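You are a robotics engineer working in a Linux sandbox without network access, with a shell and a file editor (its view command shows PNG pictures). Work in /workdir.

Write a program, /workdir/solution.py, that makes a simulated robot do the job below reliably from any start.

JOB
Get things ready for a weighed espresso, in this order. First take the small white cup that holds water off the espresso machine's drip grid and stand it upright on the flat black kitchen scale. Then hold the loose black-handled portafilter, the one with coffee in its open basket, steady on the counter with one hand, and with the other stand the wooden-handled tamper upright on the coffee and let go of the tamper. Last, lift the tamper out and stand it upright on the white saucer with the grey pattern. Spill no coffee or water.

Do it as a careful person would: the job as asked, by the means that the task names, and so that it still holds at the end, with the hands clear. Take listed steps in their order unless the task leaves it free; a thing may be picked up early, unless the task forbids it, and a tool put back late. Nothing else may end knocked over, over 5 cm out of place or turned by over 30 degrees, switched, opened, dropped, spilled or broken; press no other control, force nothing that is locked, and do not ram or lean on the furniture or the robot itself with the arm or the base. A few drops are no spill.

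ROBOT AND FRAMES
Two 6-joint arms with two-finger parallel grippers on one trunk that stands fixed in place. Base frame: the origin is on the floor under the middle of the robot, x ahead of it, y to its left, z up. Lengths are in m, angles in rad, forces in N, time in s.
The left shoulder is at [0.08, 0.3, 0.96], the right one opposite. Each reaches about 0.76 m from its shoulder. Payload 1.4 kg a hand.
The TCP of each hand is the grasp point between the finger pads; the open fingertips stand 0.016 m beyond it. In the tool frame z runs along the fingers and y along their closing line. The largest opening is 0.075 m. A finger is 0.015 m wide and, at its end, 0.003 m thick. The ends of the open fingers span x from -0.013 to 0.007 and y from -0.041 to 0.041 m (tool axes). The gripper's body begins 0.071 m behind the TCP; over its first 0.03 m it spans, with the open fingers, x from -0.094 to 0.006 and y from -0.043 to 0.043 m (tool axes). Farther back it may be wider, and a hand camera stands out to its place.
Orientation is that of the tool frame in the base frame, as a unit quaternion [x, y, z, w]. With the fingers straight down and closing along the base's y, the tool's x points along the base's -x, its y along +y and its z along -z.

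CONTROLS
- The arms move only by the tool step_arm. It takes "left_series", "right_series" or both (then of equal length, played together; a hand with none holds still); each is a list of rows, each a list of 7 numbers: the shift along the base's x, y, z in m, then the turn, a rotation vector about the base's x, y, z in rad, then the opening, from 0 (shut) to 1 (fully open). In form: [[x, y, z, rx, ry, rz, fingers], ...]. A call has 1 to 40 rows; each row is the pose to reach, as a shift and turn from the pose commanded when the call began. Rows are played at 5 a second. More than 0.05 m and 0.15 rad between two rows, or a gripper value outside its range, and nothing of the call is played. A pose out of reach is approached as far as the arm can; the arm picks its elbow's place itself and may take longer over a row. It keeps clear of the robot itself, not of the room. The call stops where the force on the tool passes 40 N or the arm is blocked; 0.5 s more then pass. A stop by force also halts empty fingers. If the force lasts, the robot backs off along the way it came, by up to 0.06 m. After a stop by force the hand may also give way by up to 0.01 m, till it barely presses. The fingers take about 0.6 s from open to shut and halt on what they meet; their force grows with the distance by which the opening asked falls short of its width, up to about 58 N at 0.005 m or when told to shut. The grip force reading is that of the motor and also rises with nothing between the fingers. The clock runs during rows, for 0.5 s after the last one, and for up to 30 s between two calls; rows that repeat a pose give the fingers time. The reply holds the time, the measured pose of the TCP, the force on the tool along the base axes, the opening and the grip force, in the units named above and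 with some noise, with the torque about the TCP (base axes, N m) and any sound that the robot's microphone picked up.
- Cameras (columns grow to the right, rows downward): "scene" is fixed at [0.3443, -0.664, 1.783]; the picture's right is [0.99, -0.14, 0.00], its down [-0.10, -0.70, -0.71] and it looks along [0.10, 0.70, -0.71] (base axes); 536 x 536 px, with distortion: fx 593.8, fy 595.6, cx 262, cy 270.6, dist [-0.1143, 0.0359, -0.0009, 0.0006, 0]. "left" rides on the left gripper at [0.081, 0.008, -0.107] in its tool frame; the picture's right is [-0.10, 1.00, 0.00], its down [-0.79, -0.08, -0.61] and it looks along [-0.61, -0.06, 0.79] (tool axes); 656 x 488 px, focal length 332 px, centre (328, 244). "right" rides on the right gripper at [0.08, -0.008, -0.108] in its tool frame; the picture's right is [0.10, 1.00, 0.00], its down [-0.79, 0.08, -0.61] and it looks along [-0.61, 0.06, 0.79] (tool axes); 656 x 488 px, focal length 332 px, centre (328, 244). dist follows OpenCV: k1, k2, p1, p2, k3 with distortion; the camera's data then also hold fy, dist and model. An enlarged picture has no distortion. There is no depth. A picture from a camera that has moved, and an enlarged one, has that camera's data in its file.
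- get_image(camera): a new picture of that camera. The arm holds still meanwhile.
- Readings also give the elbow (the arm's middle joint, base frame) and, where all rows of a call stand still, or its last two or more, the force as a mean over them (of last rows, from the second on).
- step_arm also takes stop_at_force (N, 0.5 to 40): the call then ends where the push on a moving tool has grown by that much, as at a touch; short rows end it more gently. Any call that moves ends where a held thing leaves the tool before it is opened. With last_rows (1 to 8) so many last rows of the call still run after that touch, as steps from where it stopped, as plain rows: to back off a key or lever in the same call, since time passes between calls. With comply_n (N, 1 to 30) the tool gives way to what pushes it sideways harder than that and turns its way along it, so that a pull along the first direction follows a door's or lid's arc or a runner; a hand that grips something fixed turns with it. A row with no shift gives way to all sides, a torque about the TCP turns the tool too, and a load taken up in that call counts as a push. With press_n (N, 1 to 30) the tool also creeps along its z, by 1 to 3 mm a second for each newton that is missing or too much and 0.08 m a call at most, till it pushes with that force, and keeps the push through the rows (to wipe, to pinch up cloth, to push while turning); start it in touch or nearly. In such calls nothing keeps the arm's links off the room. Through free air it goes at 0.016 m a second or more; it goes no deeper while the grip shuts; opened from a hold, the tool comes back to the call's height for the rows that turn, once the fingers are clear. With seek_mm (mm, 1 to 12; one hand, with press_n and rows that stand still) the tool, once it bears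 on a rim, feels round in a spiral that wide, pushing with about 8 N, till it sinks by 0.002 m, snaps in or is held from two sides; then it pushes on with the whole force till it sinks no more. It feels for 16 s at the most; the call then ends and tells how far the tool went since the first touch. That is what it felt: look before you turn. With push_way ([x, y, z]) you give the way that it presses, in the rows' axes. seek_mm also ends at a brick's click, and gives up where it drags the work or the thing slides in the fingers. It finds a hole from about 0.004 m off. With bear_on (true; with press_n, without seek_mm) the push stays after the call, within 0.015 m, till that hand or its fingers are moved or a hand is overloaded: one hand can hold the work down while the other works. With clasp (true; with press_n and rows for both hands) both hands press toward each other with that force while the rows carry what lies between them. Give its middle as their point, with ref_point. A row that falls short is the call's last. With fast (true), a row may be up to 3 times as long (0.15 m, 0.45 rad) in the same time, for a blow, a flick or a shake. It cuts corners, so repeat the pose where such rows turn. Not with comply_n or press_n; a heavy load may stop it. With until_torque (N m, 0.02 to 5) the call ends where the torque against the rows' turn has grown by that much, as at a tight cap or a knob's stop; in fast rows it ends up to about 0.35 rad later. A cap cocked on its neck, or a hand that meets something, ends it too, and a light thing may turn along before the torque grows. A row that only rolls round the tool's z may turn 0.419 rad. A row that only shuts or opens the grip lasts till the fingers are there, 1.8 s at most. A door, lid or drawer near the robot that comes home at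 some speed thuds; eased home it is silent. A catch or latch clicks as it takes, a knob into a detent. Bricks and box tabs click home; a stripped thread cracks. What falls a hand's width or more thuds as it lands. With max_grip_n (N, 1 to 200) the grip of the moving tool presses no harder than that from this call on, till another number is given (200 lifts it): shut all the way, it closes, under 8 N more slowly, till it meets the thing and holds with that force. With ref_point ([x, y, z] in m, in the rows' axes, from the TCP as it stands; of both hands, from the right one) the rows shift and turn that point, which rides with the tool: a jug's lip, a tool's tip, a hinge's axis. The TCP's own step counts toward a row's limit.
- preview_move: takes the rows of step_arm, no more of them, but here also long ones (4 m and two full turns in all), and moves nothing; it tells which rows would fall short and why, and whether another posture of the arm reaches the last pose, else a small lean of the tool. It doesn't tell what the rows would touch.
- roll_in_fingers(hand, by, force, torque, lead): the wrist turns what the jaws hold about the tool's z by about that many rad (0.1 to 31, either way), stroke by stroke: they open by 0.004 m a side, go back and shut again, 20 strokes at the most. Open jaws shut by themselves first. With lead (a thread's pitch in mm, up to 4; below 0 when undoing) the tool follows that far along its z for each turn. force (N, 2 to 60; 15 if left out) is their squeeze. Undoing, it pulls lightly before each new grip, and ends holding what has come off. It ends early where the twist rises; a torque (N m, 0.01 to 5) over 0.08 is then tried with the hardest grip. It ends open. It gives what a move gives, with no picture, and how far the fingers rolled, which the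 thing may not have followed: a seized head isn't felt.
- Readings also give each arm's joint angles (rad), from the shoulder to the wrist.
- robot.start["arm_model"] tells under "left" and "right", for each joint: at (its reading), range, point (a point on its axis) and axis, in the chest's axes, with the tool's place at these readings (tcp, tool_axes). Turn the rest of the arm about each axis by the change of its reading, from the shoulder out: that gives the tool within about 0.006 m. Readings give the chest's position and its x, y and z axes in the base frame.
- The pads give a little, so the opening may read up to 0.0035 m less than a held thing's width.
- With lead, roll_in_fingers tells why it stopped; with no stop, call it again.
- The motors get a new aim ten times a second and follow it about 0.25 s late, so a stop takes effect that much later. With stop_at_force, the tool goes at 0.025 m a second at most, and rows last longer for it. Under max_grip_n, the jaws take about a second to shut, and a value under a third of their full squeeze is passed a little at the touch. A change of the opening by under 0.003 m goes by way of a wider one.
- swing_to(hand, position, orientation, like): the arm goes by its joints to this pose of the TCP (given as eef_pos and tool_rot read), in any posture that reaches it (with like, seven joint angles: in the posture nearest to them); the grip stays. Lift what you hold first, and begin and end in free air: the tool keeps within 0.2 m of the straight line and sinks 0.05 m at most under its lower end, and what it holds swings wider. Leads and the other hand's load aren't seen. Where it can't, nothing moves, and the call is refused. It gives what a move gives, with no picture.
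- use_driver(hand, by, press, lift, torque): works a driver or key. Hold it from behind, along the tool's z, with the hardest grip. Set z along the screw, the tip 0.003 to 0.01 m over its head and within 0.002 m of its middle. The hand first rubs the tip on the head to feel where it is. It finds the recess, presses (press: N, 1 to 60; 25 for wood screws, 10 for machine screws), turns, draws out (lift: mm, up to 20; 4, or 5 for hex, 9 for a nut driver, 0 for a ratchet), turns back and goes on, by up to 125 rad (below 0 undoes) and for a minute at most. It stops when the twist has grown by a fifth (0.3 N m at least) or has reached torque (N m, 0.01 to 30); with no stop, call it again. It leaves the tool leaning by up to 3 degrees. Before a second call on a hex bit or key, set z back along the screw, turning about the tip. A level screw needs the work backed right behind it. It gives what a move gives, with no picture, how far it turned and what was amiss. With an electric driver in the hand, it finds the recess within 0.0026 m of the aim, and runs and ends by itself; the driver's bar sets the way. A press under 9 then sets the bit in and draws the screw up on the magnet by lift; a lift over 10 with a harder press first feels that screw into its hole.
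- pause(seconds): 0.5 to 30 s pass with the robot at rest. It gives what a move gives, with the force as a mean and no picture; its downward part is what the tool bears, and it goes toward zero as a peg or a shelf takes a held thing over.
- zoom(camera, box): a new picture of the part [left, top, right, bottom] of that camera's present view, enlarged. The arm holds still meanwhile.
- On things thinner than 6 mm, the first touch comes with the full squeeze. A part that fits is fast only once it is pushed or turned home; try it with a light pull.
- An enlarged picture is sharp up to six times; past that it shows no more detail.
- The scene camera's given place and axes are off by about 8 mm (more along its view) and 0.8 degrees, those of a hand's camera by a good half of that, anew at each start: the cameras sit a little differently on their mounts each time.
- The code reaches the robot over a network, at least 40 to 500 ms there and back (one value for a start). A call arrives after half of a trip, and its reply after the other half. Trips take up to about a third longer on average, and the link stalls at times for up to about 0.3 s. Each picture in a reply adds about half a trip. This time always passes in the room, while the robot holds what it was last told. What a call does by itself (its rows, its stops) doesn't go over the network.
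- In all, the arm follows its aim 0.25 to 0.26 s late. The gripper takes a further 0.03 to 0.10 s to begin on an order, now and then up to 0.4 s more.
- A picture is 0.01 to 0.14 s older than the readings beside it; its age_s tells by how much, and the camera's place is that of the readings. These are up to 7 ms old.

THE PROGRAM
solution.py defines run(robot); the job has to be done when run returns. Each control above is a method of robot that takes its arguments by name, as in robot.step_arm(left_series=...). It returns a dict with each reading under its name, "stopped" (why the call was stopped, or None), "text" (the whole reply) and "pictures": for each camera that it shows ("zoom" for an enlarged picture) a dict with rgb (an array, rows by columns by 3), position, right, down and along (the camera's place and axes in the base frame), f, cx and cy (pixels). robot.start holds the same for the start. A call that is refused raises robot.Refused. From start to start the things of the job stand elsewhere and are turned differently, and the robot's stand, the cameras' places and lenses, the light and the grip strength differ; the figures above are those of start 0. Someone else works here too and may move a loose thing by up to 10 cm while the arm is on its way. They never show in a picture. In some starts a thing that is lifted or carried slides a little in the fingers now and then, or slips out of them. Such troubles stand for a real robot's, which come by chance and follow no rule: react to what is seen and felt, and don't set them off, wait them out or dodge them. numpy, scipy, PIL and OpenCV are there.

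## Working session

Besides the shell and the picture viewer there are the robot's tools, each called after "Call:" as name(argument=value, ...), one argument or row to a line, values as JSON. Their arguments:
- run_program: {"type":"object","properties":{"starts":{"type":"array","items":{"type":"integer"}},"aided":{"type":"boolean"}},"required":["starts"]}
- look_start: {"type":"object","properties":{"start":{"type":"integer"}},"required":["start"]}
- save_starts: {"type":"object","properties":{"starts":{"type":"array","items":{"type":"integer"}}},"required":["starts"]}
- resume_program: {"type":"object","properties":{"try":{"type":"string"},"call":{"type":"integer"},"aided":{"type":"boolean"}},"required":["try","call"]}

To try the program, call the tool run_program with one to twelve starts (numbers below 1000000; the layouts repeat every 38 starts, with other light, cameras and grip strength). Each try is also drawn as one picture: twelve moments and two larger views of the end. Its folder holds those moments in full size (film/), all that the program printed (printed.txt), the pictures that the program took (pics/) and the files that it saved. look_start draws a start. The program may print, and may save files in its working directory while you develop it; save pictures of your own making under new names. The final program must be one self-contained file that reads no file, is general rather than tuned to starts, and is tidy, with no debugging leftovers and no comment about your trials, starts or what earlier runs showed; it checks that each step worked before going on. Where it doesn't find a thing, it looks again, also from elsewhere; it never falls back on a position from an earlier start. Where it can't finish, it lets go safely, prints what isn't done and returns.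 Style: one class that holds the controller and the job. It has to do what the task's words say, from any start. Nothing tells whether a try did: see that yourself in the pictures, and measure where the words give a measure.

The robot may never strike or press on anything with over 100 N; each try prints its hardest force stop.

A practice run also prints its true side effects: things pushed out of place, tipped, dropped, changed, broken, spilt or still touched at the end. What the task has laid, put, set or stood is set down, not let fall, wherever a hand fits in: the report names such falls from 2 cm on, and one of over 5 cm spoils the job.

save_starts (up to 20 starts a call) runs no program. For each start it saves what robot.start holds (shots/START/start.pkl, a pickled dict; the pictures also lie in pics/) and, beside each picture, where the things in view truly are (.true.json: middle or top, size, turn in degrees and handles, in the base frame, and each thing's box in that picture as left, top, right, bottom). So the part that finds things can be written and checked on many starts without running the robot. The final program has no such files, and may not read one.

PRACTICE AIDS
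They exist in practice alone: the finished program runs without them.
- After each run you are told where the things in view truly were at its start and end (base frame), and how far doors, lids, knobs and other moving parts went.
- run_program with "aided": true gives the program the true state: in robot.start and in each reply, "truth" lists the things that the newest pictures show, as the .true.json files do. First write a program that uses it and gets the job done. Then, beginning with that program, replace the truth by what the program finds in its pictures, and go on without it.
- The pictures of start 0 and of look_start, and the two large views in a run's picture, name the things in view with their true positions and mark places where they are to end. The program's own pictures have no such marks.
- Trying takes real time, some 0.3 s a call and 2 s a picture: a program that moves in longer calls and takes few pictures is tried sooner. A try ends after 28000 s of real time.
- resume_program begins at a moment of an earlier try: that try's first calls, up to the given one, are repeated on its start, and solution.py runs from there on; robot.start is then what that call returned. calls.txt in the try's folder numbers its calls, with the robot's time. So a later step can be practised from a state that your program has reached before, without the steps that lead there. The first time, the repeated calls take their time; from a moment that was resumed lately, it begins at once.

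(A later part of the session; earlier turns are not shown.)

```bash
cd /workdir; ls; ls dev; wc -l dev/*.py; cat dev/geo.py
```

```text
dev
mont.py
pics
runs
shots
solution.py
start0
tab.py
KEEP
__pycache__
core.py
debug.py
geo.py
job.py
kin.py
lib.py
main_aided.py
mock.py
offline.py
ortho.py
rec.py
see.py
things.py
truth.py
vis.py
  380 dev/core.py
   75 dev/debug.py
  127 dev/geo.py
  343 dev/job.py
   31 dev/kin.py
   56 dev/lib.py
   15 dev/main_aided.py
   36 dev/mock.py
   13 dev/offline.py
   14 dev/ortho.py
   11 dev/rec.py
  186 dev/see.py
   43 dev/things.py
   10 dev/truth.py
  121 dev/vis.py
 1461 total
import numpy as np
from scipy.spatial.transform import Rotation

X, Y, Z = np.eye(3)
DEG = np.pi / 180

# The arms: link lengths, joint ranges and the give of each joint under its friction.
SIDE = {'left': 1, 'right': -1}
OTHER = {'left': 'right', 'right': 'left'}
UPPER, FORE, ELBOW_BEND, WRIST, TOOL, TOOL_OFFSET = .264, .2523, .2404, .074, .1663, .044
LOW = np.array([-2.583, -1.536, .035, -1.536, .035, -2.06])
HIGH = np.array([3.019, 2.06, 3.054, 1.536, 3.107, 2.06])
PLAY = np.array([.004, .009, .0085, .0085, .005, .005])
OPENING = .075

# Balls that cover the hand: x, y, z in the tool frame and radius. The finger's y counts from its pad.
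FINGER_BALLS = np.array([(1, 2, 10, 6), (-3, 2, 0, 9), (-8, 4, -13, 13), (-4, 8, -30, 13), (-24, 8, -30, 14),
                         (-7, 12, -55, 16), (-35, 12, -55, 16), (-60, 12, -62, 16), (-82, 12, -65, 13)]) / 1000
HAND_BALLS = np.array([(x, y, -82, 18) for x in (-12, -44, -78) for y in (-28, 0, 28)]
                      + [(-44, 0, z, 32) for z in (-110, -135, -160, -185)]
                      + [(x, 0, -124, 9) for x in (0, 18, 36, 54)] + [(88, 0, -119, 20)]) / 1000
FINGERS = 2 * len(FINGER_BALLS)


def norm(v):
    return np.linalg.norm(v, axis=-1)


def unit(v):
    return v / np.maximum(norm(v), 1e-12)[..., None]


def vec(*parts):
    return np.stack(np.broadcast_arrays(*parts), -1).astype(float)


def heading(yaw):
    return vec(np.cos(yaw), np.sin(yaw), 0)


def turn(rotvec):
    rotvec = np.asarray(rotvec, float)
    return Rotation.from_rotvec(rotvec.reshape(-1, 3)).as_matrix().reshape(*rotvec.shape, 3)


def apply(rot, v):
    return np.einsum('...ij,...j->...i', rot, v)


def grid(*axes):
    return [a.ravel() for a in np.meshgrid(*axes, indexing='ij')]


def aim(yaw, pitch):
    """The tool's axes with the fingers pitched below the level, closing level, and the camera underneath."""
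    yaw, pitch = np.broadcast_arrays(yaw, pitch)
    z = heading(yaw) * np.cos(pitch)[..., None] - Z * np.sin(pitch)[..., None]
    y = heading(yaw + np.pi / 2)
    return np.stack([np.cross(y, z), y, z], -1)


def forward(hand, q):
    """The TCP, the tool's axes and the joints' centres for joint angles q."""
    side, q = SIDE[hand], np.moveaxis(np.asarray(q), -1, 0)
    out = heading(-side * q[0])

    def link(angle):
        return out * np.sin(angle)[..., None] + Z * np.cos(angle)[..., None]

    slope = q[1] + q[2] + q[3]
    shoulder = vec(.06, .3 * side, .96) + .02 * out
    elbow = shoulder + UPPER * link(q[1])
    wrist = elbow + FORE * link(q[1] + q[2] - ELBOW_BEND)
    neck = wrist + WRIST * link(slope)
    rot = aim(-side * q[0], slope - np.pi / 2) @ turn(vec(side * (np.pi / 2 - q[4]), 0, 0)) @ turn(vec(0, 0, -side * q[5]))
    tcp = neck + apply(rot, vec(TOOL_OFFSET, 0, TOOL))
    return tcp, rot, (shoulder, elbow, wrist - .245 * link(q[1] + q[2]), wrist, neck, link(slope - np.pi / 2))


def inverse(hand, tcp, rot):
    """The joint angles for a pose, and the reach that the arm has to spare there (below 0: none)."""
    side = SIDE[hand]
    neck = tcp - apply(rot, vec(TOOL_OFFSET, 0, TOOL)) - vec(.06, .3 * side, .96)
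    yaw = np.arctan2(neck[..., 1], neck[..., 0])
    slope = (np.arctan2((rot[..., 2] * heading(yaw)).sum(-1), rot[..., 2, 2]) + np.pi / 2) % (2 * np.pi) - np.pi / 2
    out, up = norm(neck[..., :2]) - .02 - WRIST * np.sin(slope), neck[..., 2] - WRIST * np.cos(slope)
    span = np.hypot(out, up)
    bend = np.arccos(np.clip((span ** 2 - UPPER ** 2 - FORE ** 2) / (2 * UPPER * FORE), -1, 1))
    lift = np.arctan2(out, up) - np.arctan2(FORE * np.sin(bend), UPPER + FORE * np.cos(bend))
    rest = np.swapaxes(aim(yaw, slope - np.pi / 2), -1, -2) @ rot
    q = vec(-side * yaw, lift, bend + ELBOW_BEND, slope - lift - bend - ELBOW_BEND,
            np.pi / 2 - side * np.arctan2(-rest[..., 1, 2], rest[..., 2, 2]),
            -side * np.arctan2(-rest[..., 0, 1], rest[..., 0, 0]))
    ranges = np.minimum(q - LOW, HIGH - q).min(-1)
    return q, np.min([UPPER + FORE - span, ranges * .1, (norm(neck[..., :2]) - .06) * .5, (1.3 - abs(q[..., 4] - np.pi / 2)) * .1], 0)


def balls(hand, q, width):
    """Centres and radii of the balls that cover the fingers, the hand and the arm, in that order."""
    tcp, rot, (shoulder, elbow, heel, wrist, neck, back) = forward(hand, q)
    finger = FINGER_BALLS + (0, width / 2, 0, 0)
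    tool = np.r_[finger, finger * (1, -1, 1, 1), HAND_BALLS]
    arm = [(neck + .05 * back, .038), (neck + .07 * back, .038), (wrist, .045), ((wrist + neck) / 2, .042), (elbow, .045)]
    arm += [(heel + (wrist - heel) * t, .038) for t in (0, .2, .4, .6, .8)]
    arm += [(shoulder + (elbow - shoulder) * t, .038) for t in (.3, .55, .8)]
    centres = tcp[..., None, :] + tool[:, :3] @ np.swapaxes(rot, -1, -2)
    return np.concatenate([centres, np.stack([c for c, _ in arm], -2)], -2), np.r_[tool[:, 3], [r for _, r in arm]]


def block(low, high):
    low, high = np.array(low, float), np.array(high, float)
    return (low + high) / 2, np.eye(3), abs(high - low) / 2, 0.


def rod(a, b, radius):
    a, b = np.array(a, float), np.array(b, float)
    z = unit(b - a)
    x = unit(np.cross(z, (.6, .8, .1)))
    return (a + b) / 2, np.c_[x, np.cross(z, x), z], vec(0, 0, norm(b - a) / 2), radius


def distance(solid, points):
    """The signed distance from a block or a rod."""
    centre, axes, half, radius = solid
    d = abs((points - centre) @ axes) - half
    side = np.hypot(np.maximum(d[..., 0], 0), np.maximum(d[..., 1], 0)) + np.minimum(np.maximum(d[..., 0], d[..., 1]), 0) - radius
    return np.hypot(np.maximum(side, 0), np.maximum(d[..., 2], 0)) + np.minimum(np.maximum(side, d[..., 2]), 0)
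```

```bash
cd /workdir; cat dev/see.py; cat dev/things.py
```

```text
from geo import *
from types import SimpleNamespace
import cv2
from scipy.ndimage import gaussian_filter1d, maximum_filter1d

DARK, WOOD, WHITE = range(3)


def bar(tone, *knots):
    """Edge probes (place, axis, radius, tone) on both sides of a tube through knots (x, y, z, radius in mm)."""
    knots, rows = np.array(knots) / 1000, []
    for a, b in zip(knots, knots[1:]):
        count = int(np.clip(norm(b[:3] - a[:3]) / .006, 1, 12))
        for t in (np.arange(count) + .5) / count:
            at = a + (b - a) * t
            rows += [[*at[:3], *(way * unit(b[:3] - a[:3])), at[3], tone] for way in (1, -1)]
    return np.array(rows)


def hoop(tone, centre, radius, half=(0, 0), count=24):
    """Edge probes round a level circle or rounded rectangle (mm)."""
    half = vec(*half, 0)
    far = heading(np.arange(count) * 2 * np.pi / count) * (half + radius) * 1.42
    core = np.clip(far, -half, half)
    out = unit(far - core)
    return np.c_[(centre + core + out * radius) / 1000, np.cross(Z, out), np.zeros(count), np.full(count, tone)]


def probe_edges(probes, eye):
    out = unit(np.cross(probes[:, 3:6], eye - probes[:, :3]))
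    return probes[:, :3] + out * probes[:, 6:7], out


def turned_edges(profile, creases, eye, step):
    """The visible edges of an upright turned body: points and outward directions."""
    knots = np.array(profile) / 1000
    sides = np.diff(knots, axis=0)
    normals = unit(sides[:, ::-1] * (1, -1))
    facing = np.arctan2(eye[1], eye[0])

    def ring(radius, z, angle):
        return vec(radius * np.cos(angle + facing), radius * np.sin(angle + facing), z)

    points, outs = [], []
    for i, (knot, side, normal) in enumerate(zip(knots, sides, normals)):
        graze = (normal @ knot - normal[1] * eye[2]) / (normal[0] * norm(eye[:2]) + 1e-12)
        if abs(graze) < 1 and normal[0] > 0:
            count = max(1, round(norm(side) / step))
            along = knot + side * ((np.arange(count) + .5) / count)[:, None]
            for angle in np.arccos(graze), -np.arccos(graze):
                points.append(ring(*along.T, angle))
                outs.append(np.tile(ring(*normal, angle), (count, 1)))
        if i and knot[0]:
            angle = np.linspace(0, 2 * np.pi, int(2 * np.pi * knot[0] / step), endpoint=False)
            at, before, after = ring(*knot, angle), ring(*normals[i - 1], angle), ring(*normal, angle)
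            to_eye = unit(eye - at)
            lit = (before * to_eye).sum(1), (after * to_eye).sum(1)
            keep = (lit[0] * lit[1] < 0) & (normals[i - 1] @ side < 0) | (np.minimum(*lit) > .05) & (i in creases)
            points.append(at[keep])
            outs.append(unit(np.cross(ring(1, 0, angle + np.pi / 2), to_eye))[keep])
    points, outs = np.concatenate(points), np.concatenate(outs)
    body = cv2.fillPoly(np.zeros((700, 320), np.uint8), [np.rint(np.array(profile) * 4 + (0, 240)).astype(np.int32)], 1)
    rays = points[:, None] + unit(eye - points)[:, None] * np.arange(.002, .13, .0015)[:, None]
    hidden = np.all([body[np.clip(r[..., 2] * 4000 + 240.5, 0, 699).astype(int),
                          np.clip(norm(r[..., :2]) * 4000 + .5, 0, 319).astype(int)].any(1)
                     for r in (rays + outs[:, None] * 5e-4, rays - outs[:, None] * 5e-4)], 0)
    return points[~hidden], outs[~hidden]


def project(view, points):
    d = (points - view.eye) @ view.axes.T
    xy = d[..., :2] / np.maximum(d[..., 2:], 1e-3)
    if view.dist.any():
        r2 = np.minimum((xy * xy).sum(-1, keepdims=True), 1.5)
        k1, k2, p1, p2, k3 = view.dist
        xy = xy * (1 + r2 * (k1 + r2 * (k2 + r2 * k3)) + 2 * (xy @ (p2, p1))[..., None]) + r2 * (p2, p1)
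    return xy * view.focus + view.centre


def sample(image, pixels):
    flat = pixels.reshape(-1, 2).astype(np.float32)
    rows = np.resize(flat, (len(flat) // 1024 + 1, 1024, 2))
    values = cv2.remap(image, rows, None, cv2.INTER_LINEAR, borderMode=cv2.BORDER_CONSTANT)
    return values.reshape(-1, *image.shape[2:])[:len(flat)].reshape(*pixels.shape[:-1], *image.shape[2:])


def make_view(picture):
    image = cv2.GaussianBlur(picture['rgb'].astype(np.float32), (0, 0), .7)
    log = np.log(image + 8)
    light, warm = log.mean(2), log[..., 0] - log[..., 2]
    free = np.pad(np.ones((light.shape[0] - 6, light.shape[1] - 6), np.float32), 3)
    return SimpleNamespace(eye=np.array(picture['position'], float), image=image, free=free, rgb=picture['rgb'],
                           axes=np.array([picture[k] for k in ('right', 'down', 'along')], float),
                           focus=vec(picture['f'], picture.get('fy', picture['f'])),
                           centre=vec(picture['cx'], picture['cy']) - .5, dist=np.array(picture.get('dist', [0.] * 5)),
                           tones=[-light * .7, warm * 2, light * .7 - warm * 2])


def contrast(view, probes, places, gap):
    """How well the colours on both sides of a thing's edges agree with it, at each place (x, y, z, yaw)."""
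    rot = np.swapaxes(turn(places[:, 3:] * Z), 1, 2)
    points = places[:, None, :3] + probes[:, :3] @ rot
    out = unit(np.cross(probes[:, 3:6] @ rot, view.eye - points))
    radius = probes[:, 6:7]
    inner = project(view, points + out * np.where(radius > 0, np.maximum(radius - gap, 0), -gap))
    outer = project(view, points + out * (radius + gap))
    total = 0
    for tone, image in enumerate(view.tones):
        mine = probes[:, 7] == tone
        if mine.any():
            a, b = inner[:, mine], outer[:, mine]
            seen = sample(view.free, a) * sample(view.free, b) > .99
            total = total + (seen * np.clip((sample(image, a) - sample(image, b)) / .4, -1, 1)).sum(1)
    return total / len(probes)


def search(view, probes, centre, span, gap, rng, keep=3):
    """The likeliest few places (x, y, z, yaw) of a thing within span of centre."""
    grain = vec(gap, gap, gap, gap / norm(probes[:, :2]).max())
    count = int(np.clip(np.prod(np.maximum(span[:3] / gap * 2, 1)), 1500, 16000))
    places = centre + rng.uniform(-1, 1, (count, 4)) * span
    places[0] = centre
    for parents, children, scatter in (80, 50, 1.5), (30, 50, .8), (12, 60, .4), (keep, 0, 0):
        scores = np.concatenate([contrast(view, probes, part, gap) for part in np.array_split(places, len(places) // 2000 + 1)])
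        order = np.argsort(-scores)[:2500]
        places, scores, best = places[order], scores[order], []
        while len(places) and len(best) < parents:
            best.append((places[0], scores[0]))
            far = norm(places[:, :3] - places[0, :3]) > gap * (1.5 if children else 6)
            places, scores = places[far], scores[far]
        if not children:
            return best
        places = np.array([place for place, _ in best])[:, None] + rng.normal(0, scatter, (len(best), children, 4)) * grain * (np.arange(children) > 0)[:, None]
        places[:, children // 2:, 3] = centre[3] + rng.uniform(-1, 1, (len(best), children - children // 2)) * span[3]
        places = np.clip(places.reshape(-1, 4), centre - span, centre + span)


def edge_strength(view, pixels, across, reach):
    line = pixels[:, None] + np.arange(-reach - 1, reach + 2)[:, None] * across[:, None]
    colour = sum(sample(view.image, line + k * across[:, None, ::-1] * (1, -1)) for k in (-1.2, 0, 1.2)) / 3
    slope = (colour[:, :-2] - colour[:, 2:]) / (12 + .05 * (colour[:, :-2] + colour[:, 2:]).mean(-1, keepdims=True))
    return np.sqrt(slope.mean(-1) ** 2 + 4 * slope.var(-1))


def fit(view, edges, place, rot, spread, span, rng):
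    """Lays a model on the picture's edges. edges(place, rot) gives its points and their outward directions.

    spread (a shift and a turn) tells how far off the first pose may be, span (also a share of the distance) how far to search."""
    moved = np.zeros(6)
    for scale in 1, .35, .12, 0, 0, 0:
        points, outs, share = edges(place, rot)
        pixels = project(view, points)
        seen = sample(view.free, pixels) > .99
        if seen.sum() < 15:
            return None
        points, outs, pixels = points[seen], outs[seen], pixels[seen]
        across = unit(project(view, points + 1e-4 * outs) - pixels)
        ways = [*np.eye(3), *(np.cross(axis, points - place) for axis in np.eye(3))]
        slopes = np.stack([((project(view, points + 1e-5 * way) - pixels) * across).sum(1) / 1e-5 for way in ways], 1)
        rows = np.arange(len(points))
        if scale:
            trials = rng.uniform(-1, 1, (3000, 7)) * span * scale * (np.arange(3000) > 0)[:, None]
            trials = trials[:, :6] + trials[:, 6:] * np.r_[points.mean(0) - view.eye, 0, 0, 0]
            shifts = trials @ slopes.T
            reach = int(np.clip(np.percentile(abs(shifts[::10]), 97), 4, 90))
            blur = max(.8, reach / 14)
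            strength = edge_strength(view, pixels, across, reach)
            strength = gaussian_filter1d(maximum_filter1d(strength / (strength + .5), 2 * int(blur) + 1, 1), blur, 1)
            strength = np.pad(strength - strength.mean(1, keepdims=True) / 2, ((0, 0), (1, 1)))
            scores = strength[rows, np.clip(np.rint(shifts).astype(int) + reach + 1, 0, 2 * reach + 2)].mean(1)
            step = trials[(scores - .004 * (((moved + trials) / spread) ** 2).sum(1)).argmax()]
        else:
            strength = edge_strength(view, pixels, across, 4)
            peaks = (strength[:, 1:-1] >= strength[:, :-2]) & (strength[:, 1:-1] > strength[:, 2:])
            at = (np.sqrt(strength[:, 1:-1]) * peaks * np.exp(-np.arange(-3, 4) ** 2 / 12)).argmax(1)
            a, b, c = (strength[rows, at + k] for k in range(3))
            offsets = at - 3 + np.clip(.5 * (a - c) / np.minimum(a - 2 * b + c, -1e-6), -.5, .5)
            trust, step = peaks[rows, at] * b ** 2 / (b ** 2 + .09), np.zeros(6)
            for _ in range(5):
                weighed = slopes.T * trust / (1 + ((offsets - slopes @ step) / .8) ** 2) / 4
                step = np.linalg.solve(weighed @ slopes + np.diag(spread ** -2.), weighed @ offsets - moved / spread ** 2)
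        moved, place, rot = moved + step, place + step[:3], turn(step[3:]) @ rot
    good = (trust > .4) & (abs(offsets - slopes @ step) < 1.1)
    return SimpleNamespace(place=place, rot=rot, quality=good.mean(), share=share * seen.mean(),
                           cov=np.linalg.inv(weighed @ slopes + np.diag(vec(.1, .1, .1, 1, 1, 1) ** -2)),
                           dbg=(pixels + across * (slopes @ step)[:, None], good, offsets - slopes @ step, points, across))
from see import *

COUNTER, COUNTER_FRONT = .905, -.475
NONE = np.zeros((0, 8))


def post(tone, *knots):
    return bar(tone, *[(0, 0, z, r) for r, z in knots])


def thing(height, solids, exact=NONE, rough=NONE, profile=None, creases=(), gap=.005, swing=0, twist=.04, rest=(.001, .005, .005), **grip):
    return SimpleNamespace(height=height, solids=solids, exact=exact, probes=np.r_[exact, rough], profile=profile, creases=creases,
                           gap=gap, swing=swing, twist=twist, rest=rest, **grip)


# The machine's frame: on the counter under the group head that holds the locked portafilter.
MACHINE = [block((-.085, -.23, 0), (.12, .545, .095)), block((.09, -.23, 0), (.5, .545, .45)),
           rod((0, 0, .23), (-.176, .031, .207), .016), rod((-.036, -.19, .282), (-.053, -.195, .125), .006), rod((0, .165, .195), (.02, .165, .35), .01),
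           rod((0, 0, .17), (0, 0, .25), .04), rod((0, 0, .245), (0, 0, .405), .058), rod((0, .322, .245), (0, .322, .405), .058),
           rod((0, 0, .405), (-.103, .055, .415), .012), rod((0, .322, .405), (-.103, .377, .415), .012)]
ROOM = [(c, a, h + (.008 * (r == 0), .008 * (r == 0), .008 * (r > 0)), r + .008 * (r > 0)) for c, a, h, r in MACHINE] + [
    block((-.195, -.01, 0), (-.05, .13, .018)), block((-.185, -.01, 0), (-.08, .07, .034)), block((-.235, -.9, 0), (.3, -.45, .115)), block((-.48, .62, 0), (.1, 1, .04))]
THINGS = {
    'cup': thing(.1, [rod((0, 0, 0), (0, 0, .053), .032), rod((.042, 0, .02), (.042, 0, .052), .01)],
                 bar(WHITE, *[(x, 0, z, 4.4) for x, z in [(30, 19.3), (34, 20.7), (38, 22.8), (41, 25.2), (43.5, 28.3), (45.5, 31.5), (46.8, 35),
                                                          (47.4, 39.5), (46, 43.4), (43, 45.7), (38.5, 46.2), (33.5, 45)]]),
                 np.r_[post(WHITE, (26, 20), (30, 35), (31, 51)), hoop(WHITE, (0, 0, 52), 31, count=12)],
                 [(0, 0), (14, 0), (14.9, 4), (18.8, 8), (24.2, 15), (27.4, 24), (30, 35), (31.3, 51), (30.5, 52.9), (28.3, 52.3), (27, 30), (15, 8), (0, 6)],
                 gap=.004, swing=np.pi, twist=.25, grip=.04, seat=vec(-.001, 0, .002), width=(.05, .066), force=30, lift=(.015, .01)),
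    'tamper': thing(0, [rod((0, 0, 0), (0, 0, .012), .0285), rod((0, 0, 0), (0, 0, .086), .021)], NONE,
                    np.r_[post(WOOD, (11, 22), (11.5, 44), (20, 66), (20.5, 79)), hoop(WOOD, (0, 0, 75), 20, count=8)],
                    [(0, 0), (28.5, 0), (28.5, 5.5), (12.5, 17), (12, 20), (10.3, 30), (11.2, 40), (12.5, 48.3), (14.9, 55.5), (18.9, 62), (20.8, 67),
                     (20.9, 72), (20.3, 77), (17.1, 81.6), (12.7, 83.8), (8, 85.4), (0, 86)], (2,),
                    grip=.07, seat=vec(-.004, 0, -.002), width=(.033, .046), force=200, lift=(0, .035)),
    'saucer': thing(0, [rod((0, 0, 0), (0, 0, .016), .06)], hoop(WHITE, (0, 0, 15.5), 59.5, count=120)),
    'scale': thing(0, [block((-.11, -.085, 0), (.11, .085, .018))], hoop(DARK, (0, 0, 16), 20, (90, 65), 120), gap=.01, swing=.5),
    'portafilter': thing(.068, [rod((0, 0, -.068), (0, 0, 0), .04), rod((.04, 0, -.023), (.178, 0, -.053), .016)],
                         np.r_[hoop(DARK, (0, 0, -1.1), 27.7, count=90) + np.eye(8)[6] * .0012, hoop(DARK, (0, 0, -1.6), 33.4, count=90) + np.eye(8)[6] * .0016,
                               bar(DARK, (60, 0, -28.6, 10.6), (94, 0, -36, 11.9), (128, 0, -43.3, 13.2)), bar(DARK, (146, 0, -47.7, 16.2), (170, 0, -52.9, 15.9))],
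                         swing=np.pi, rest=(.003, .01, .04), seat=vec(-.002, 0, .003), width=(.015, .032), force=200, lift=(0, .02)),
    'machine': thing(0, MACHINE),
}
THINGS['portafilter'].probes = np.r_[hoop(DARK, (0, 0, 0), 28), THINGS['portafilter'].exact[180:]]
```

```bash
cd /workdir; cat dev/core.py
```

```text
from things import *
from scipy.sparse.csgraph import dijkstra

PARK_PITCH = 60 * DEG
CAMERAS = ('left', 'right', 'scene')
FINGER = np.array([(6.5, 23.2, -52.7), (6.5, 21.7, -48), (6.5, 15.7, -33.6), (6.5, 11.5, -23.6), (6.5, 7.7, -14.9),
                   (6.5, 5.6, -5.2), (6.5, 4, 5), (6.5, 2, 14.8), (3, 0, 14.7), (-4.4, 0, 13.3), (-8.9, 0, 8.7),
                   (-16, 0, .9), (-25.3, 0, -13.1), (-33.5, 0, -26.1)]) / 1000


def bearing(v):
    return np.arctan2(v[..., 1], v[..., 0])


def rotvec(rot):
    return Rotation.from_matrix(rot).as_rotvec()


def between(a, b, t):
    """The poses at the fractions t of the straight way from pose a to pose b."""
    t = np.asarray(t)[:, None]
    return a[0] + (b[0] - a[0]) * t, turn(rotvec(b[1] @ a[1].T) * t) @ a[1]


def stride(a, b):
    """The length of the way between two poses, a radian counting as 0.2 m."""
    return max(norm(b[0] - a[0]), .2 * norm(rotvec(b[1] @ a[1].T)))


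def posed(solids, place, rot):
    return [(place + rot @ centre, rot @ axes, half, radius) for centre, axes, half, radius in solids]


def skin(solids):
    """Points spread over the mantles of rods."""
    ring = heading(np.arange(8) * np.pi / 4)
    return np.concatenate([centre + (ring * radius + z * Z) @ axes.T for centre, axes, half, radius in solids
                           for z in np.linspace(-half[2], half[2], 2 + int(half[2] / .025))])


class Core:
    def __init__(self, robot):
        self.robot, self.read = robot, dict(robot.start)
        self.rng = np.random.default_rng(0)
        self.opening = dict.fromkeys(SIDE, 1.)
        self.lag = {hand: np.zeros(6) for hand in SIDE}
        self.held = dict.fromkeys(SIDE)
        self.slot = {name: slice(6 * i, 6 * i + 6) for i, name in enumerate([*CAMERAS, *THINGS])}
        self.belief, self.cov = {}, np.zeros((6 * len(self.slot),) * 2)
        self.mount = {}
        self.restart('scene', np.zeros(3), np.eye(3), vec(.009, .009, .009, .014, .014, .014))
        for hand in SIDE:
            self.restart(hand, np.zeros(3), np.eye(3), vec(.008, .008, .008, .045, .045, .03))
            view, (tcp, rot) = make_view(robot.start['pictures'][hand]), self.reading(hand)
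            self.mount[hand] = SimpleNamespace(eye=(view.eye - tcp) @ rot, axes=view.axes @ rot, shift=np.zeros(3), quality=0)

    # What is known: each camera's error and each thing's pose, six numbers each, in one Kalman filter.

    def restart(self, name, place, rot, spread):
        at = self.slot[name]
        self.belief[name], self.cov[at], self.cov[:, at] = (place, rot), 0, 0
        self.cov[at, at] = np.diag(spread ** 2)

    def reading(self, hand):
        return np.array(self.read[hand + '_eef_pos']), Rotation.from_quat(self.read[hand + '_tool_rot']).as_matrix()

    def width(self, hand):
        return self.read[hand + '_gripper_width']

    def pose(self, name):
        """The place and axes of a hand's tool or of a thing."""
        place, rot = self.belief[name]
        if name in SIDE:
            tcp, axes = self.reading(name)
            return tcp + place, rot @ axes
        return place, rot

    def sensitivity(self, view, name):
        """How the pose at which a view shows a thing depends on the state."""
        slopes = np.zeros((6, len(self.cov)))
        slopes[:, self.slot[name]] = np.eye(6)
        slopes[:, self.slot[view.camera]] = -np.eye(6)
        slopes[:3, self.slot[view.camera]][:, 3:] = np.cross(np.eye(3), self.pose(name)[0] - view.pivot)
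        return slopes

    def learn(self, view, name, found):
        place, rot = self.pose(name)
        ray = found.place - view.eye
        noise = found.cov + np.diag(vec(.0003, .0003, .0003, .02, .02, .02) ** 2)
        noise[:3, :3] += np.outer(ray, ray) * .008 ** 2 + np.eye(3) * (ray @ ray) * .003 ** 2
        slopes = self.sensitivity(view, name)
        gain = self.cov @ slopes.T @ np.linalg.inv(slopes @ self.cov @ slopes.T + noise)
        steps = gain @ np.r_[found.place - place, rotvec(found.rot @ rot.T)]
        for key, (place, rot) in self.belief.items():
            step = steps[self.slot[key]]
            self.belief[key] = place + step[:3], turn(step[3:]) @ rot
        self.cov -= gain @ slopes @ self.cov
        self.cov = (self.cov + self.cov.T) / 2
        self.correct(view)

    # Seeing

    def view(self, camera, picture=None):
        view = make_view(picture or self.robot.get_image(camera=camera)['pictures'][camera])
        view.camera, view.given = camera, (view.eye, view.axes, view.eye)
        if camera in SIDE:
            mount, eye, rot = self.mount[camera], view.eye, view.axes.T @ self.mount[camera].axes
            view.eye, view.axes = mount.eye + mount.shift, mount.axes
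            if mount.quality < .8 and self.opening[camera] == 1:
                self.calibrate(view)
            finger = np.r_[FINGER, [(-.05, 0, -.06), (.0065, .026, -.072)]] + Y * self.width(camera) / 2
            palm = np.array([(.007, .07, -.062), (.007, -.07, -.062), (-.03, -.07, -.1), (-.03, .07, -.1)])
            for part in finger, finger * (1, -1, 1), palm:
                cv2.fillPoly(view.free, [np.rint(project(view, part)).astype(np.int32)], 0)
            view.free = cv2.erode(view.free, np.ones((9, 9)))
            view.given = eye + rot @ mount.shift, view.axes @ rot.T, eye - rot @ mount.eye
        self.correct(view)
        return view

    def correct(self, view):
        eye, axes, pivot = view.given
        shift, rot = self.belief[view.camera]
        view.pivot = pivot + shift
        view.eye, view.axes = view.pivot + rot @ (eye - pivot), axes @ rot.T

    def calibrate(self, view):
        """Finds how a hand's camera sits on its mount, from the outline of the open fingers."""
        mount = self.mount[view.camera]
        line = FINGER + Y * self.width(view.camera) / 2
        points = (line[:-1, None] + np.diff(line, axis=0)[:, None] * np.arange(.125, 1, .25)[:, None]).reshape(-1, 3)
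        outs = unit(np.cross(points - mount.eye, np.repeat(np.diff(line, axis=0), 4, 0)))
        points, outs = np.r_[points, points * (1, -1, 1)], np.r_[outs, outs * (1, -1, 1)]
        view.eye, fixed = mount.eye, vec(1, 1, 1, 1e-3, 1e-3, 1e-3)
        for _ in range(3):
            found = fit(view, lambda place, rot: (points + place, outs, 1), np.zeros(3), np.eye(3), .006 * fixed, np.r_[.012 * fixed, 0], self.rng)
            if found.quality > mount.quality:
                mount.shift, mount.quality = -found.place, found.quality
        view.eye = mount.eye + mount.shift

    def hidden(self, view, points, name):
        """Which points of a thing the arms or other things hide."""
        way = view.eye - points
        length, way = norm(way), unit(way)
        rays = points[:, None] + way[:, None] * np.minimum(np.geomspace(.006, .6, 32), length[:, None] - .02)[..., None]
        hidden = np.any([(distance(solid, rays) < 0).any(1) for solid in self.solids([name], False)] or [length < 0], 0)
        for hand in set(SIDE) - {view.camera}:
            centres, radii = self.body(hand)
            along = np.clip(((centres - points[:, None]) * way[:, None]).sum(-1), 0, length[:, None])
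            hidden |= (norm(points[:, None] + way[:, None] * along[..., None] - centres) < radii).any(1)
        return hidden

    def edges(self, view, name):
        model = THINGS[name]

        def edges(place, rot):
            eye = (view.eye - place) @ rot
            points, outs = probe_edges(model.exact, eye)
            if model.profile:
                more = turned_edges(model.profile, model.creases, eye, max(.002, 2 * norm(eye) / view.focus[0]))
                points, outs = np.r_[points, more[0]], np.r_[outs, more[1]]
            points, outs = place + points @ rot.T, outs @ rot.T
            seen = ~self.hidden(view, points, name)
            return points[seen], outs[seen], seen.mean()
        return edges

    def detect(self, view, name, centre, span, lean):
        """The best match of a thing's model within span of centre (x, y, z, yaw), or None."""
        model, far, matches = THINGS[name], norm(centre[:3] - view.eye), []
        gap = model.gap * np.clip(far / .4, .6, 1)
        tilt = turn(np.cross(Z, self.pose(name)[1][:, 2]) if name in self.belief else 0 * Z)
        reach = vec(gap, gap, gap, lean, lean, model.twist, min(.1, norm(span[:3]) / far))

        def match(place, rot, score):
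            found = fit(view, self.edges(view, name), place, rot, vec(.03, .03, .03, lean, lean, .2), reach, self.rng)
            if found and found.share > .25:
                found.score, found.merit = score, found.quality + .3 * score * found.share
                matches.append(found)
            return max(matches, key=lambda found: found.merit, default=None)

        best = None
        for place, score in search(view, model.probes, centre, span, gap, self.rng):
            best = match(place[:3], tilt @ turn(place[3] * Z), score)
            if best and best.quality > .85 and score > .4:
                break
        if best and best.quality < .85:
            best = match(best.place, tilt @ turn(bearing(best.rot[:, 0]) * Z), best.score)
        self.note(view, name, matches, best)
        return best if best and best.quality > .6 and best.score / best.share > .3 else None

    def note(self, *a):
        pass

    def look(self, view, name):
        """Looks for a thing where it should be, then round about. Tells whether it was found; None if that place is out of sight."""
        place, rot = self.pose(name)
        points, _, share = self.edges(view, name)(place, rot)
        if share < .5 or share * sample(view.free, project(view, points)).mean() < .45:
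            return None
        slopes = self.sensitivity(view, name)
        spread = np.sqrt(np.diag(slopes @ self.cov @ slopes.T))
        centre = np.r_[place, bearing(rot[:, 0])]
        span = np.minimum(3 * spread[[0, 1, 2, 5]] + (.005, .005, .004, .05), np.pi)
        lean = 1.5 * spread[3:5].max() + .01
        found = self.detect(view, name, centre, span, lean)
        if not found and name not in self.held.values():
            found = self.detect(view, name, centre, span + (.11, .11, 0, THINGS[name].swing), lean)
        if not found:
            return False
        miss, doubt = (found.place - place)[:2], (slopes @ self.cov @ slopes.T + found.cov)[:2, :2] + np.eye(2) * .002 ** 2
        if miss @ np.linalg.solve(doubt, miss) > 12 and name not in self.held.values():
            self.log('   MOVED', name, miss)
            self.put(name, np.r_[found.place[:2], place[2]], found.rot, .1)
        self.learn(view, name, found)
        return True

    def put(self, name, place, rot, spread):
        """Starts the estimate of a standing thing afresh."""
        self.restart(name, place, turn(bearing(rot[:, 0]) * Z), vec(spread, spread, *THINGS[name].rest, spread * 10))

    # Reach and room

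    def joints(self, hand, place, rot):
        """The joint readings that bring the tool to a pose, and the reach to spare."""
        shift, error = self.belief[hand]
        return inverse(hand, place - shift, error.T @ rot)

    def body(self, hand):
        return balls(hand, inverse(hand, *self.pose(hand))[0], self.width(hand))

    def solids(self, skip=(), room=True):
        solids = [solid for name in THINGS if name in self.belief and name not in skip
                  for solid in posed(THINGS[name].solids, *self.pose(name))]
        if room:
            solids += [block((-.15, -.42, .8), (.13, .42, .91)), rod((-.1, 0, .9), (-.1, 0, 2), .03)]
            solids += posed(ROOM, *self.pose('machine')) if 'machine' in self.belief else []
        return solids

    def clearance(self, hand, places, rots, skip=(), width=None, more=(), alone=False):
        """The least gap that the arm and its load keep at each pose; -1 where the pose is out of reach."""
        held = self.held[hand]
        spare = self.joints(hand, places, rots)[1]
        reached = spare > .003
        places, rots = places[reached], rots[reached]
        centres, radii = balls(hand, inverse(hand, places, rots)[0], self.width(hand) if width is None else width)
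        low = np.where(np.arange(len(radii)) < FINGERS, .012, 0)
        if held:
            tcp, rot = self.pose(hand)
            load = (skin(posed(THINGS[held].solids, *self.pose(held))) - tcp) @ rot
            centres = np.concatenate([centres, places[:, None] + load @ np.swapaxes(rots, 1, 2)], 1)
            radii, low, skip = np.r_[radii, np.zeros(len(load))], np.r_[low, np.full(len(load), .014)], [*skip, held]
        gaps = np.minimum(spare[reached] * 2 + .004, (distance(self.counter(), centres) - radii + low).min(1, initial=1))
        solids = self.solids(skip) + list(more)
        if not alone:
            solids += [(centre, None, None, radius + .01) for centre, radius in zip(*self.body(OTHER[hand]))]
        box = centres.min((0, 1), initial=9), centres.max((0, 1), initial=-9)
        for solid in solids:
            size = solid[3] + (0 if solid[2] is None else norm(solid[2]))
            if norm(solid[0] - np.clip(solid[0], *box)) < size + .1:
                apart = norm(centres - solid[0]) - size if solid[2] is None else distance(solid, centres)
                gaps = np.minimum(gaps, (apart - radii).min(1))
        result = np.full(len(spare), -1.)
        result[reached] = gaps
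        return result

    def counter(self):
        front = self.pose('machine')[0][0] + COUNTER_FRONT if 'machine' in self.belief else .25
        return block((front, -3, .3), (2, 3, COUNTER))

    def route(self, hand, goal, skip=()):
        """A chain of poses that leads clear of everything to a goal, or None."""
        start, count = self.pose(hand), 150
        places, rots = between(start, goal, self.rng.uniform(0, 1, count))
        wide = self.rng.uniform(.1, 1, (count, 1))
        shifts = self.rng.normal((-.03, 0, .05), (.1, .08, .07), (count, 3)) * wide
        if self.held[hand]:
            shifts[:, 2] *= self.rng.uniform(0, 1, count)
        else:
            rots = turn(rots[..., 1] * self.rng.normal(0, .4, (count, 1)) * wide) @ rots
        places, rots = places + shifts, turn(Z * self.rng.normal(0, .5, (count, 1)) * wide) @ rots
        places, rots = np.r_[[start[0], goal[0]], places], np.r_[[start[1], goal[1]], rots]
        gaps = self.clearance(hand, places, rots, skip)
        need = min(.01, gaps[1] - .003)
        keep = np.r_[True, True, gaps[2:] > .015]
        nodes, gaps = list(zip(places[keep], rots[keep])), gaps[keep]

        def toll(gap):
            return 1 + 6 * np.clip(1 - gap / .035, 0, 1) ** 2

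        cosine = (np.einsum('aij,bij->ab', rots[keep], rots[keep]) - 1) / 2
        lengths = np.maximum(norm(places[keep][:, None] - places[keep]), .2 * np.arccos(np.clip(cosine, -1, 1)))
        costs, checked = lengths + .04, set()
        while len(checked) < 400:
            total, before = dijkstra(costs, indices=0, return_predecessors=True)
            if np.isinf(total[1]):
                break
            chain = [1]
            while chain[0]:
                chain.insert(0, before[chain[0]])
            fresh = set(zip(chain, chain[1:])) - checked
            if not fresh:
                return [nodes[i] for i in chain]
            for a, b in fresh:
                t = np.linspace(0, 1, int(lengths[a, b] / .012) + 3)
                along = self.clearance(hand, *between(nodes[a], nodes[b], t), skip)
                bound = np.minimum(need, gaps[0] - .003 + .1 * t * lengths[a, b]) if a == 0 else need
                costs[a, b] = lengths[a, b] * toll(along).mean() + .04 if (along >= bound).all() else np.inf
            checked |= fresh
        return None

    # Moving

    def send(self, hand, rows, **options):
        """One call of step_arm; what the hand carries goes along, and both grow less certain."""
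        joints, (tcp, rot) = np.array(self.read[hand + '_joint angles']), self.pose(hand)
        reply = self.robot.step_arm(**{hand + '_series': np.asarray(rows, float).tolist()}, **options)
        self.read.update(reply)
        if reply['stopped']:
            self.lag[hand] = np.zeros(6)
        at, drift = self.slot[hand], vec(.004, .004, .004, .01, .01, .01) ** 2
        travel = min(2, abs(self.read[hand + '_joint angles'] - joints).sum())
        noise = np.zeros((len(self.cov), 6))
        noise[at] = np.diag(drift * travel * (np.diag(self.cov[at, at]) < drift * 5)) ** .5
        if self.held[hand]:
            load, (place, axes) = self.slot[self.held[hand]], self.pose(self.held[hand])
            change = self.pose(hand)[1] @ rot.T
            self.belief[self.held[hand]] = self.pose(hand)[0] + change @ (place - tcp), change @ axes
            slopes = np.eye(len(self.cov))
            slopes[load, load] = np.kron(np.eye(2), change)
            slopes[load, at] = np.eye(6) - slopes[load, load]
            self.cov, noise[load] = slopes @ self.cov @ slopes.T, noise[at]
            self.cov[load, load] += np.diag(vec(.001, .001, .001, .015, .015, .015) ** 2)
        self.cov += noise @ noise.T
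        return reply['stopped']

    def follow(self, hand, chain, pace, **options):
        """Plays a chain of poses, each joint led by its play. Tells why the arm was stopped, if it was."""
        marks = np.cumsum([0] + [stride(a, b) + 1e-9 for a, b in zip(chain, chain[1:])])
        count = int(marks[-1] / pace * 1.25) + 1
        speed = np.minimum(np.minimum(np.arange(count) + 1, count - np.arange(count)), max(1, min(4, count / 5)))
        ways = np.cumsum(speed) / speed.sum() * marks[-1]
        legs = np.clip(np.searchsorted(marks, ways) - 1, 0, len(chain) - 2)
        poses = [between(chain[i], chain[i + 1], [(way - marks[i]) / (marks[i + 1] - marks[i])]) for i, way in zip(legs, ways)]
        targets = self.joints(hand, *map(np.concatenate, zip(*poses)))[0]
        q = inverse(hand, *self.reading(hand))[0]
        for part in np.array_split(targets, len(targets) // 38 + 1):
            tcp, rot, _ = forward(hand, q + self.lag[hand])
            rows, lags = [], []
            for target in part:
                going = abs(target - q) > .0008
                self.lag[hand], q = np.where(going, np.sign(target - q) * PLAY, self.lag[hand]), np.where(going, target, q)
                place, axes, _ = forward(hand, q + self.lag[hand])
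                rows.append([*(place - tcp), *rotvec(axes @ rot.T), self.opening[hand]])
            stopped = self.send(hand, rows + rows[-1:], **options)
            if stopped:
                return stopped
        return None

    def move(self, hand, place, rot=None, pace=.008, within=.003):
        """Goes straight to a pose and takes up what the soft joints leave."""
        goal = place, self.pose(hand)[1] if rot is None else rot
        for _ in range(5):
            if stride(self.pose(hand), goal) < within:
                break
            if self.follow(hand, [self.pose(hand), goal], pace):
                raise RuntimeError(f'the {hand} arm met something')

    def travel(self, hand, place, rot, skip=()):
        chain = self.route(hand, (place, rot), skip) or self.route(hand, (place, rot), skip)
        if not chain:
            raise RuntimeError(f'the {hand} arm finds no clear way')
        if self.follow(hand, chain, .014 if self.held[hand] else .022):
            raise RuntimeError(f'the {hand} arm met something')
        self.move(hand, place, rot, within=.006)

    def fingers(self, hand, width, force=200):
        self.opening[hand] = width / OPENING
        self.send(hand, [[0] * 6 + [self.opening[hand]]] * (6 if force < 200 else 2), max_grip_n=force)

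    def parked(self, hand, yaw=-.0):
        return vec(.06, .3 * SIDE[hand], 1.13) + .25 * heading(yaw), aim(yaw, PARK_PITCH)
```

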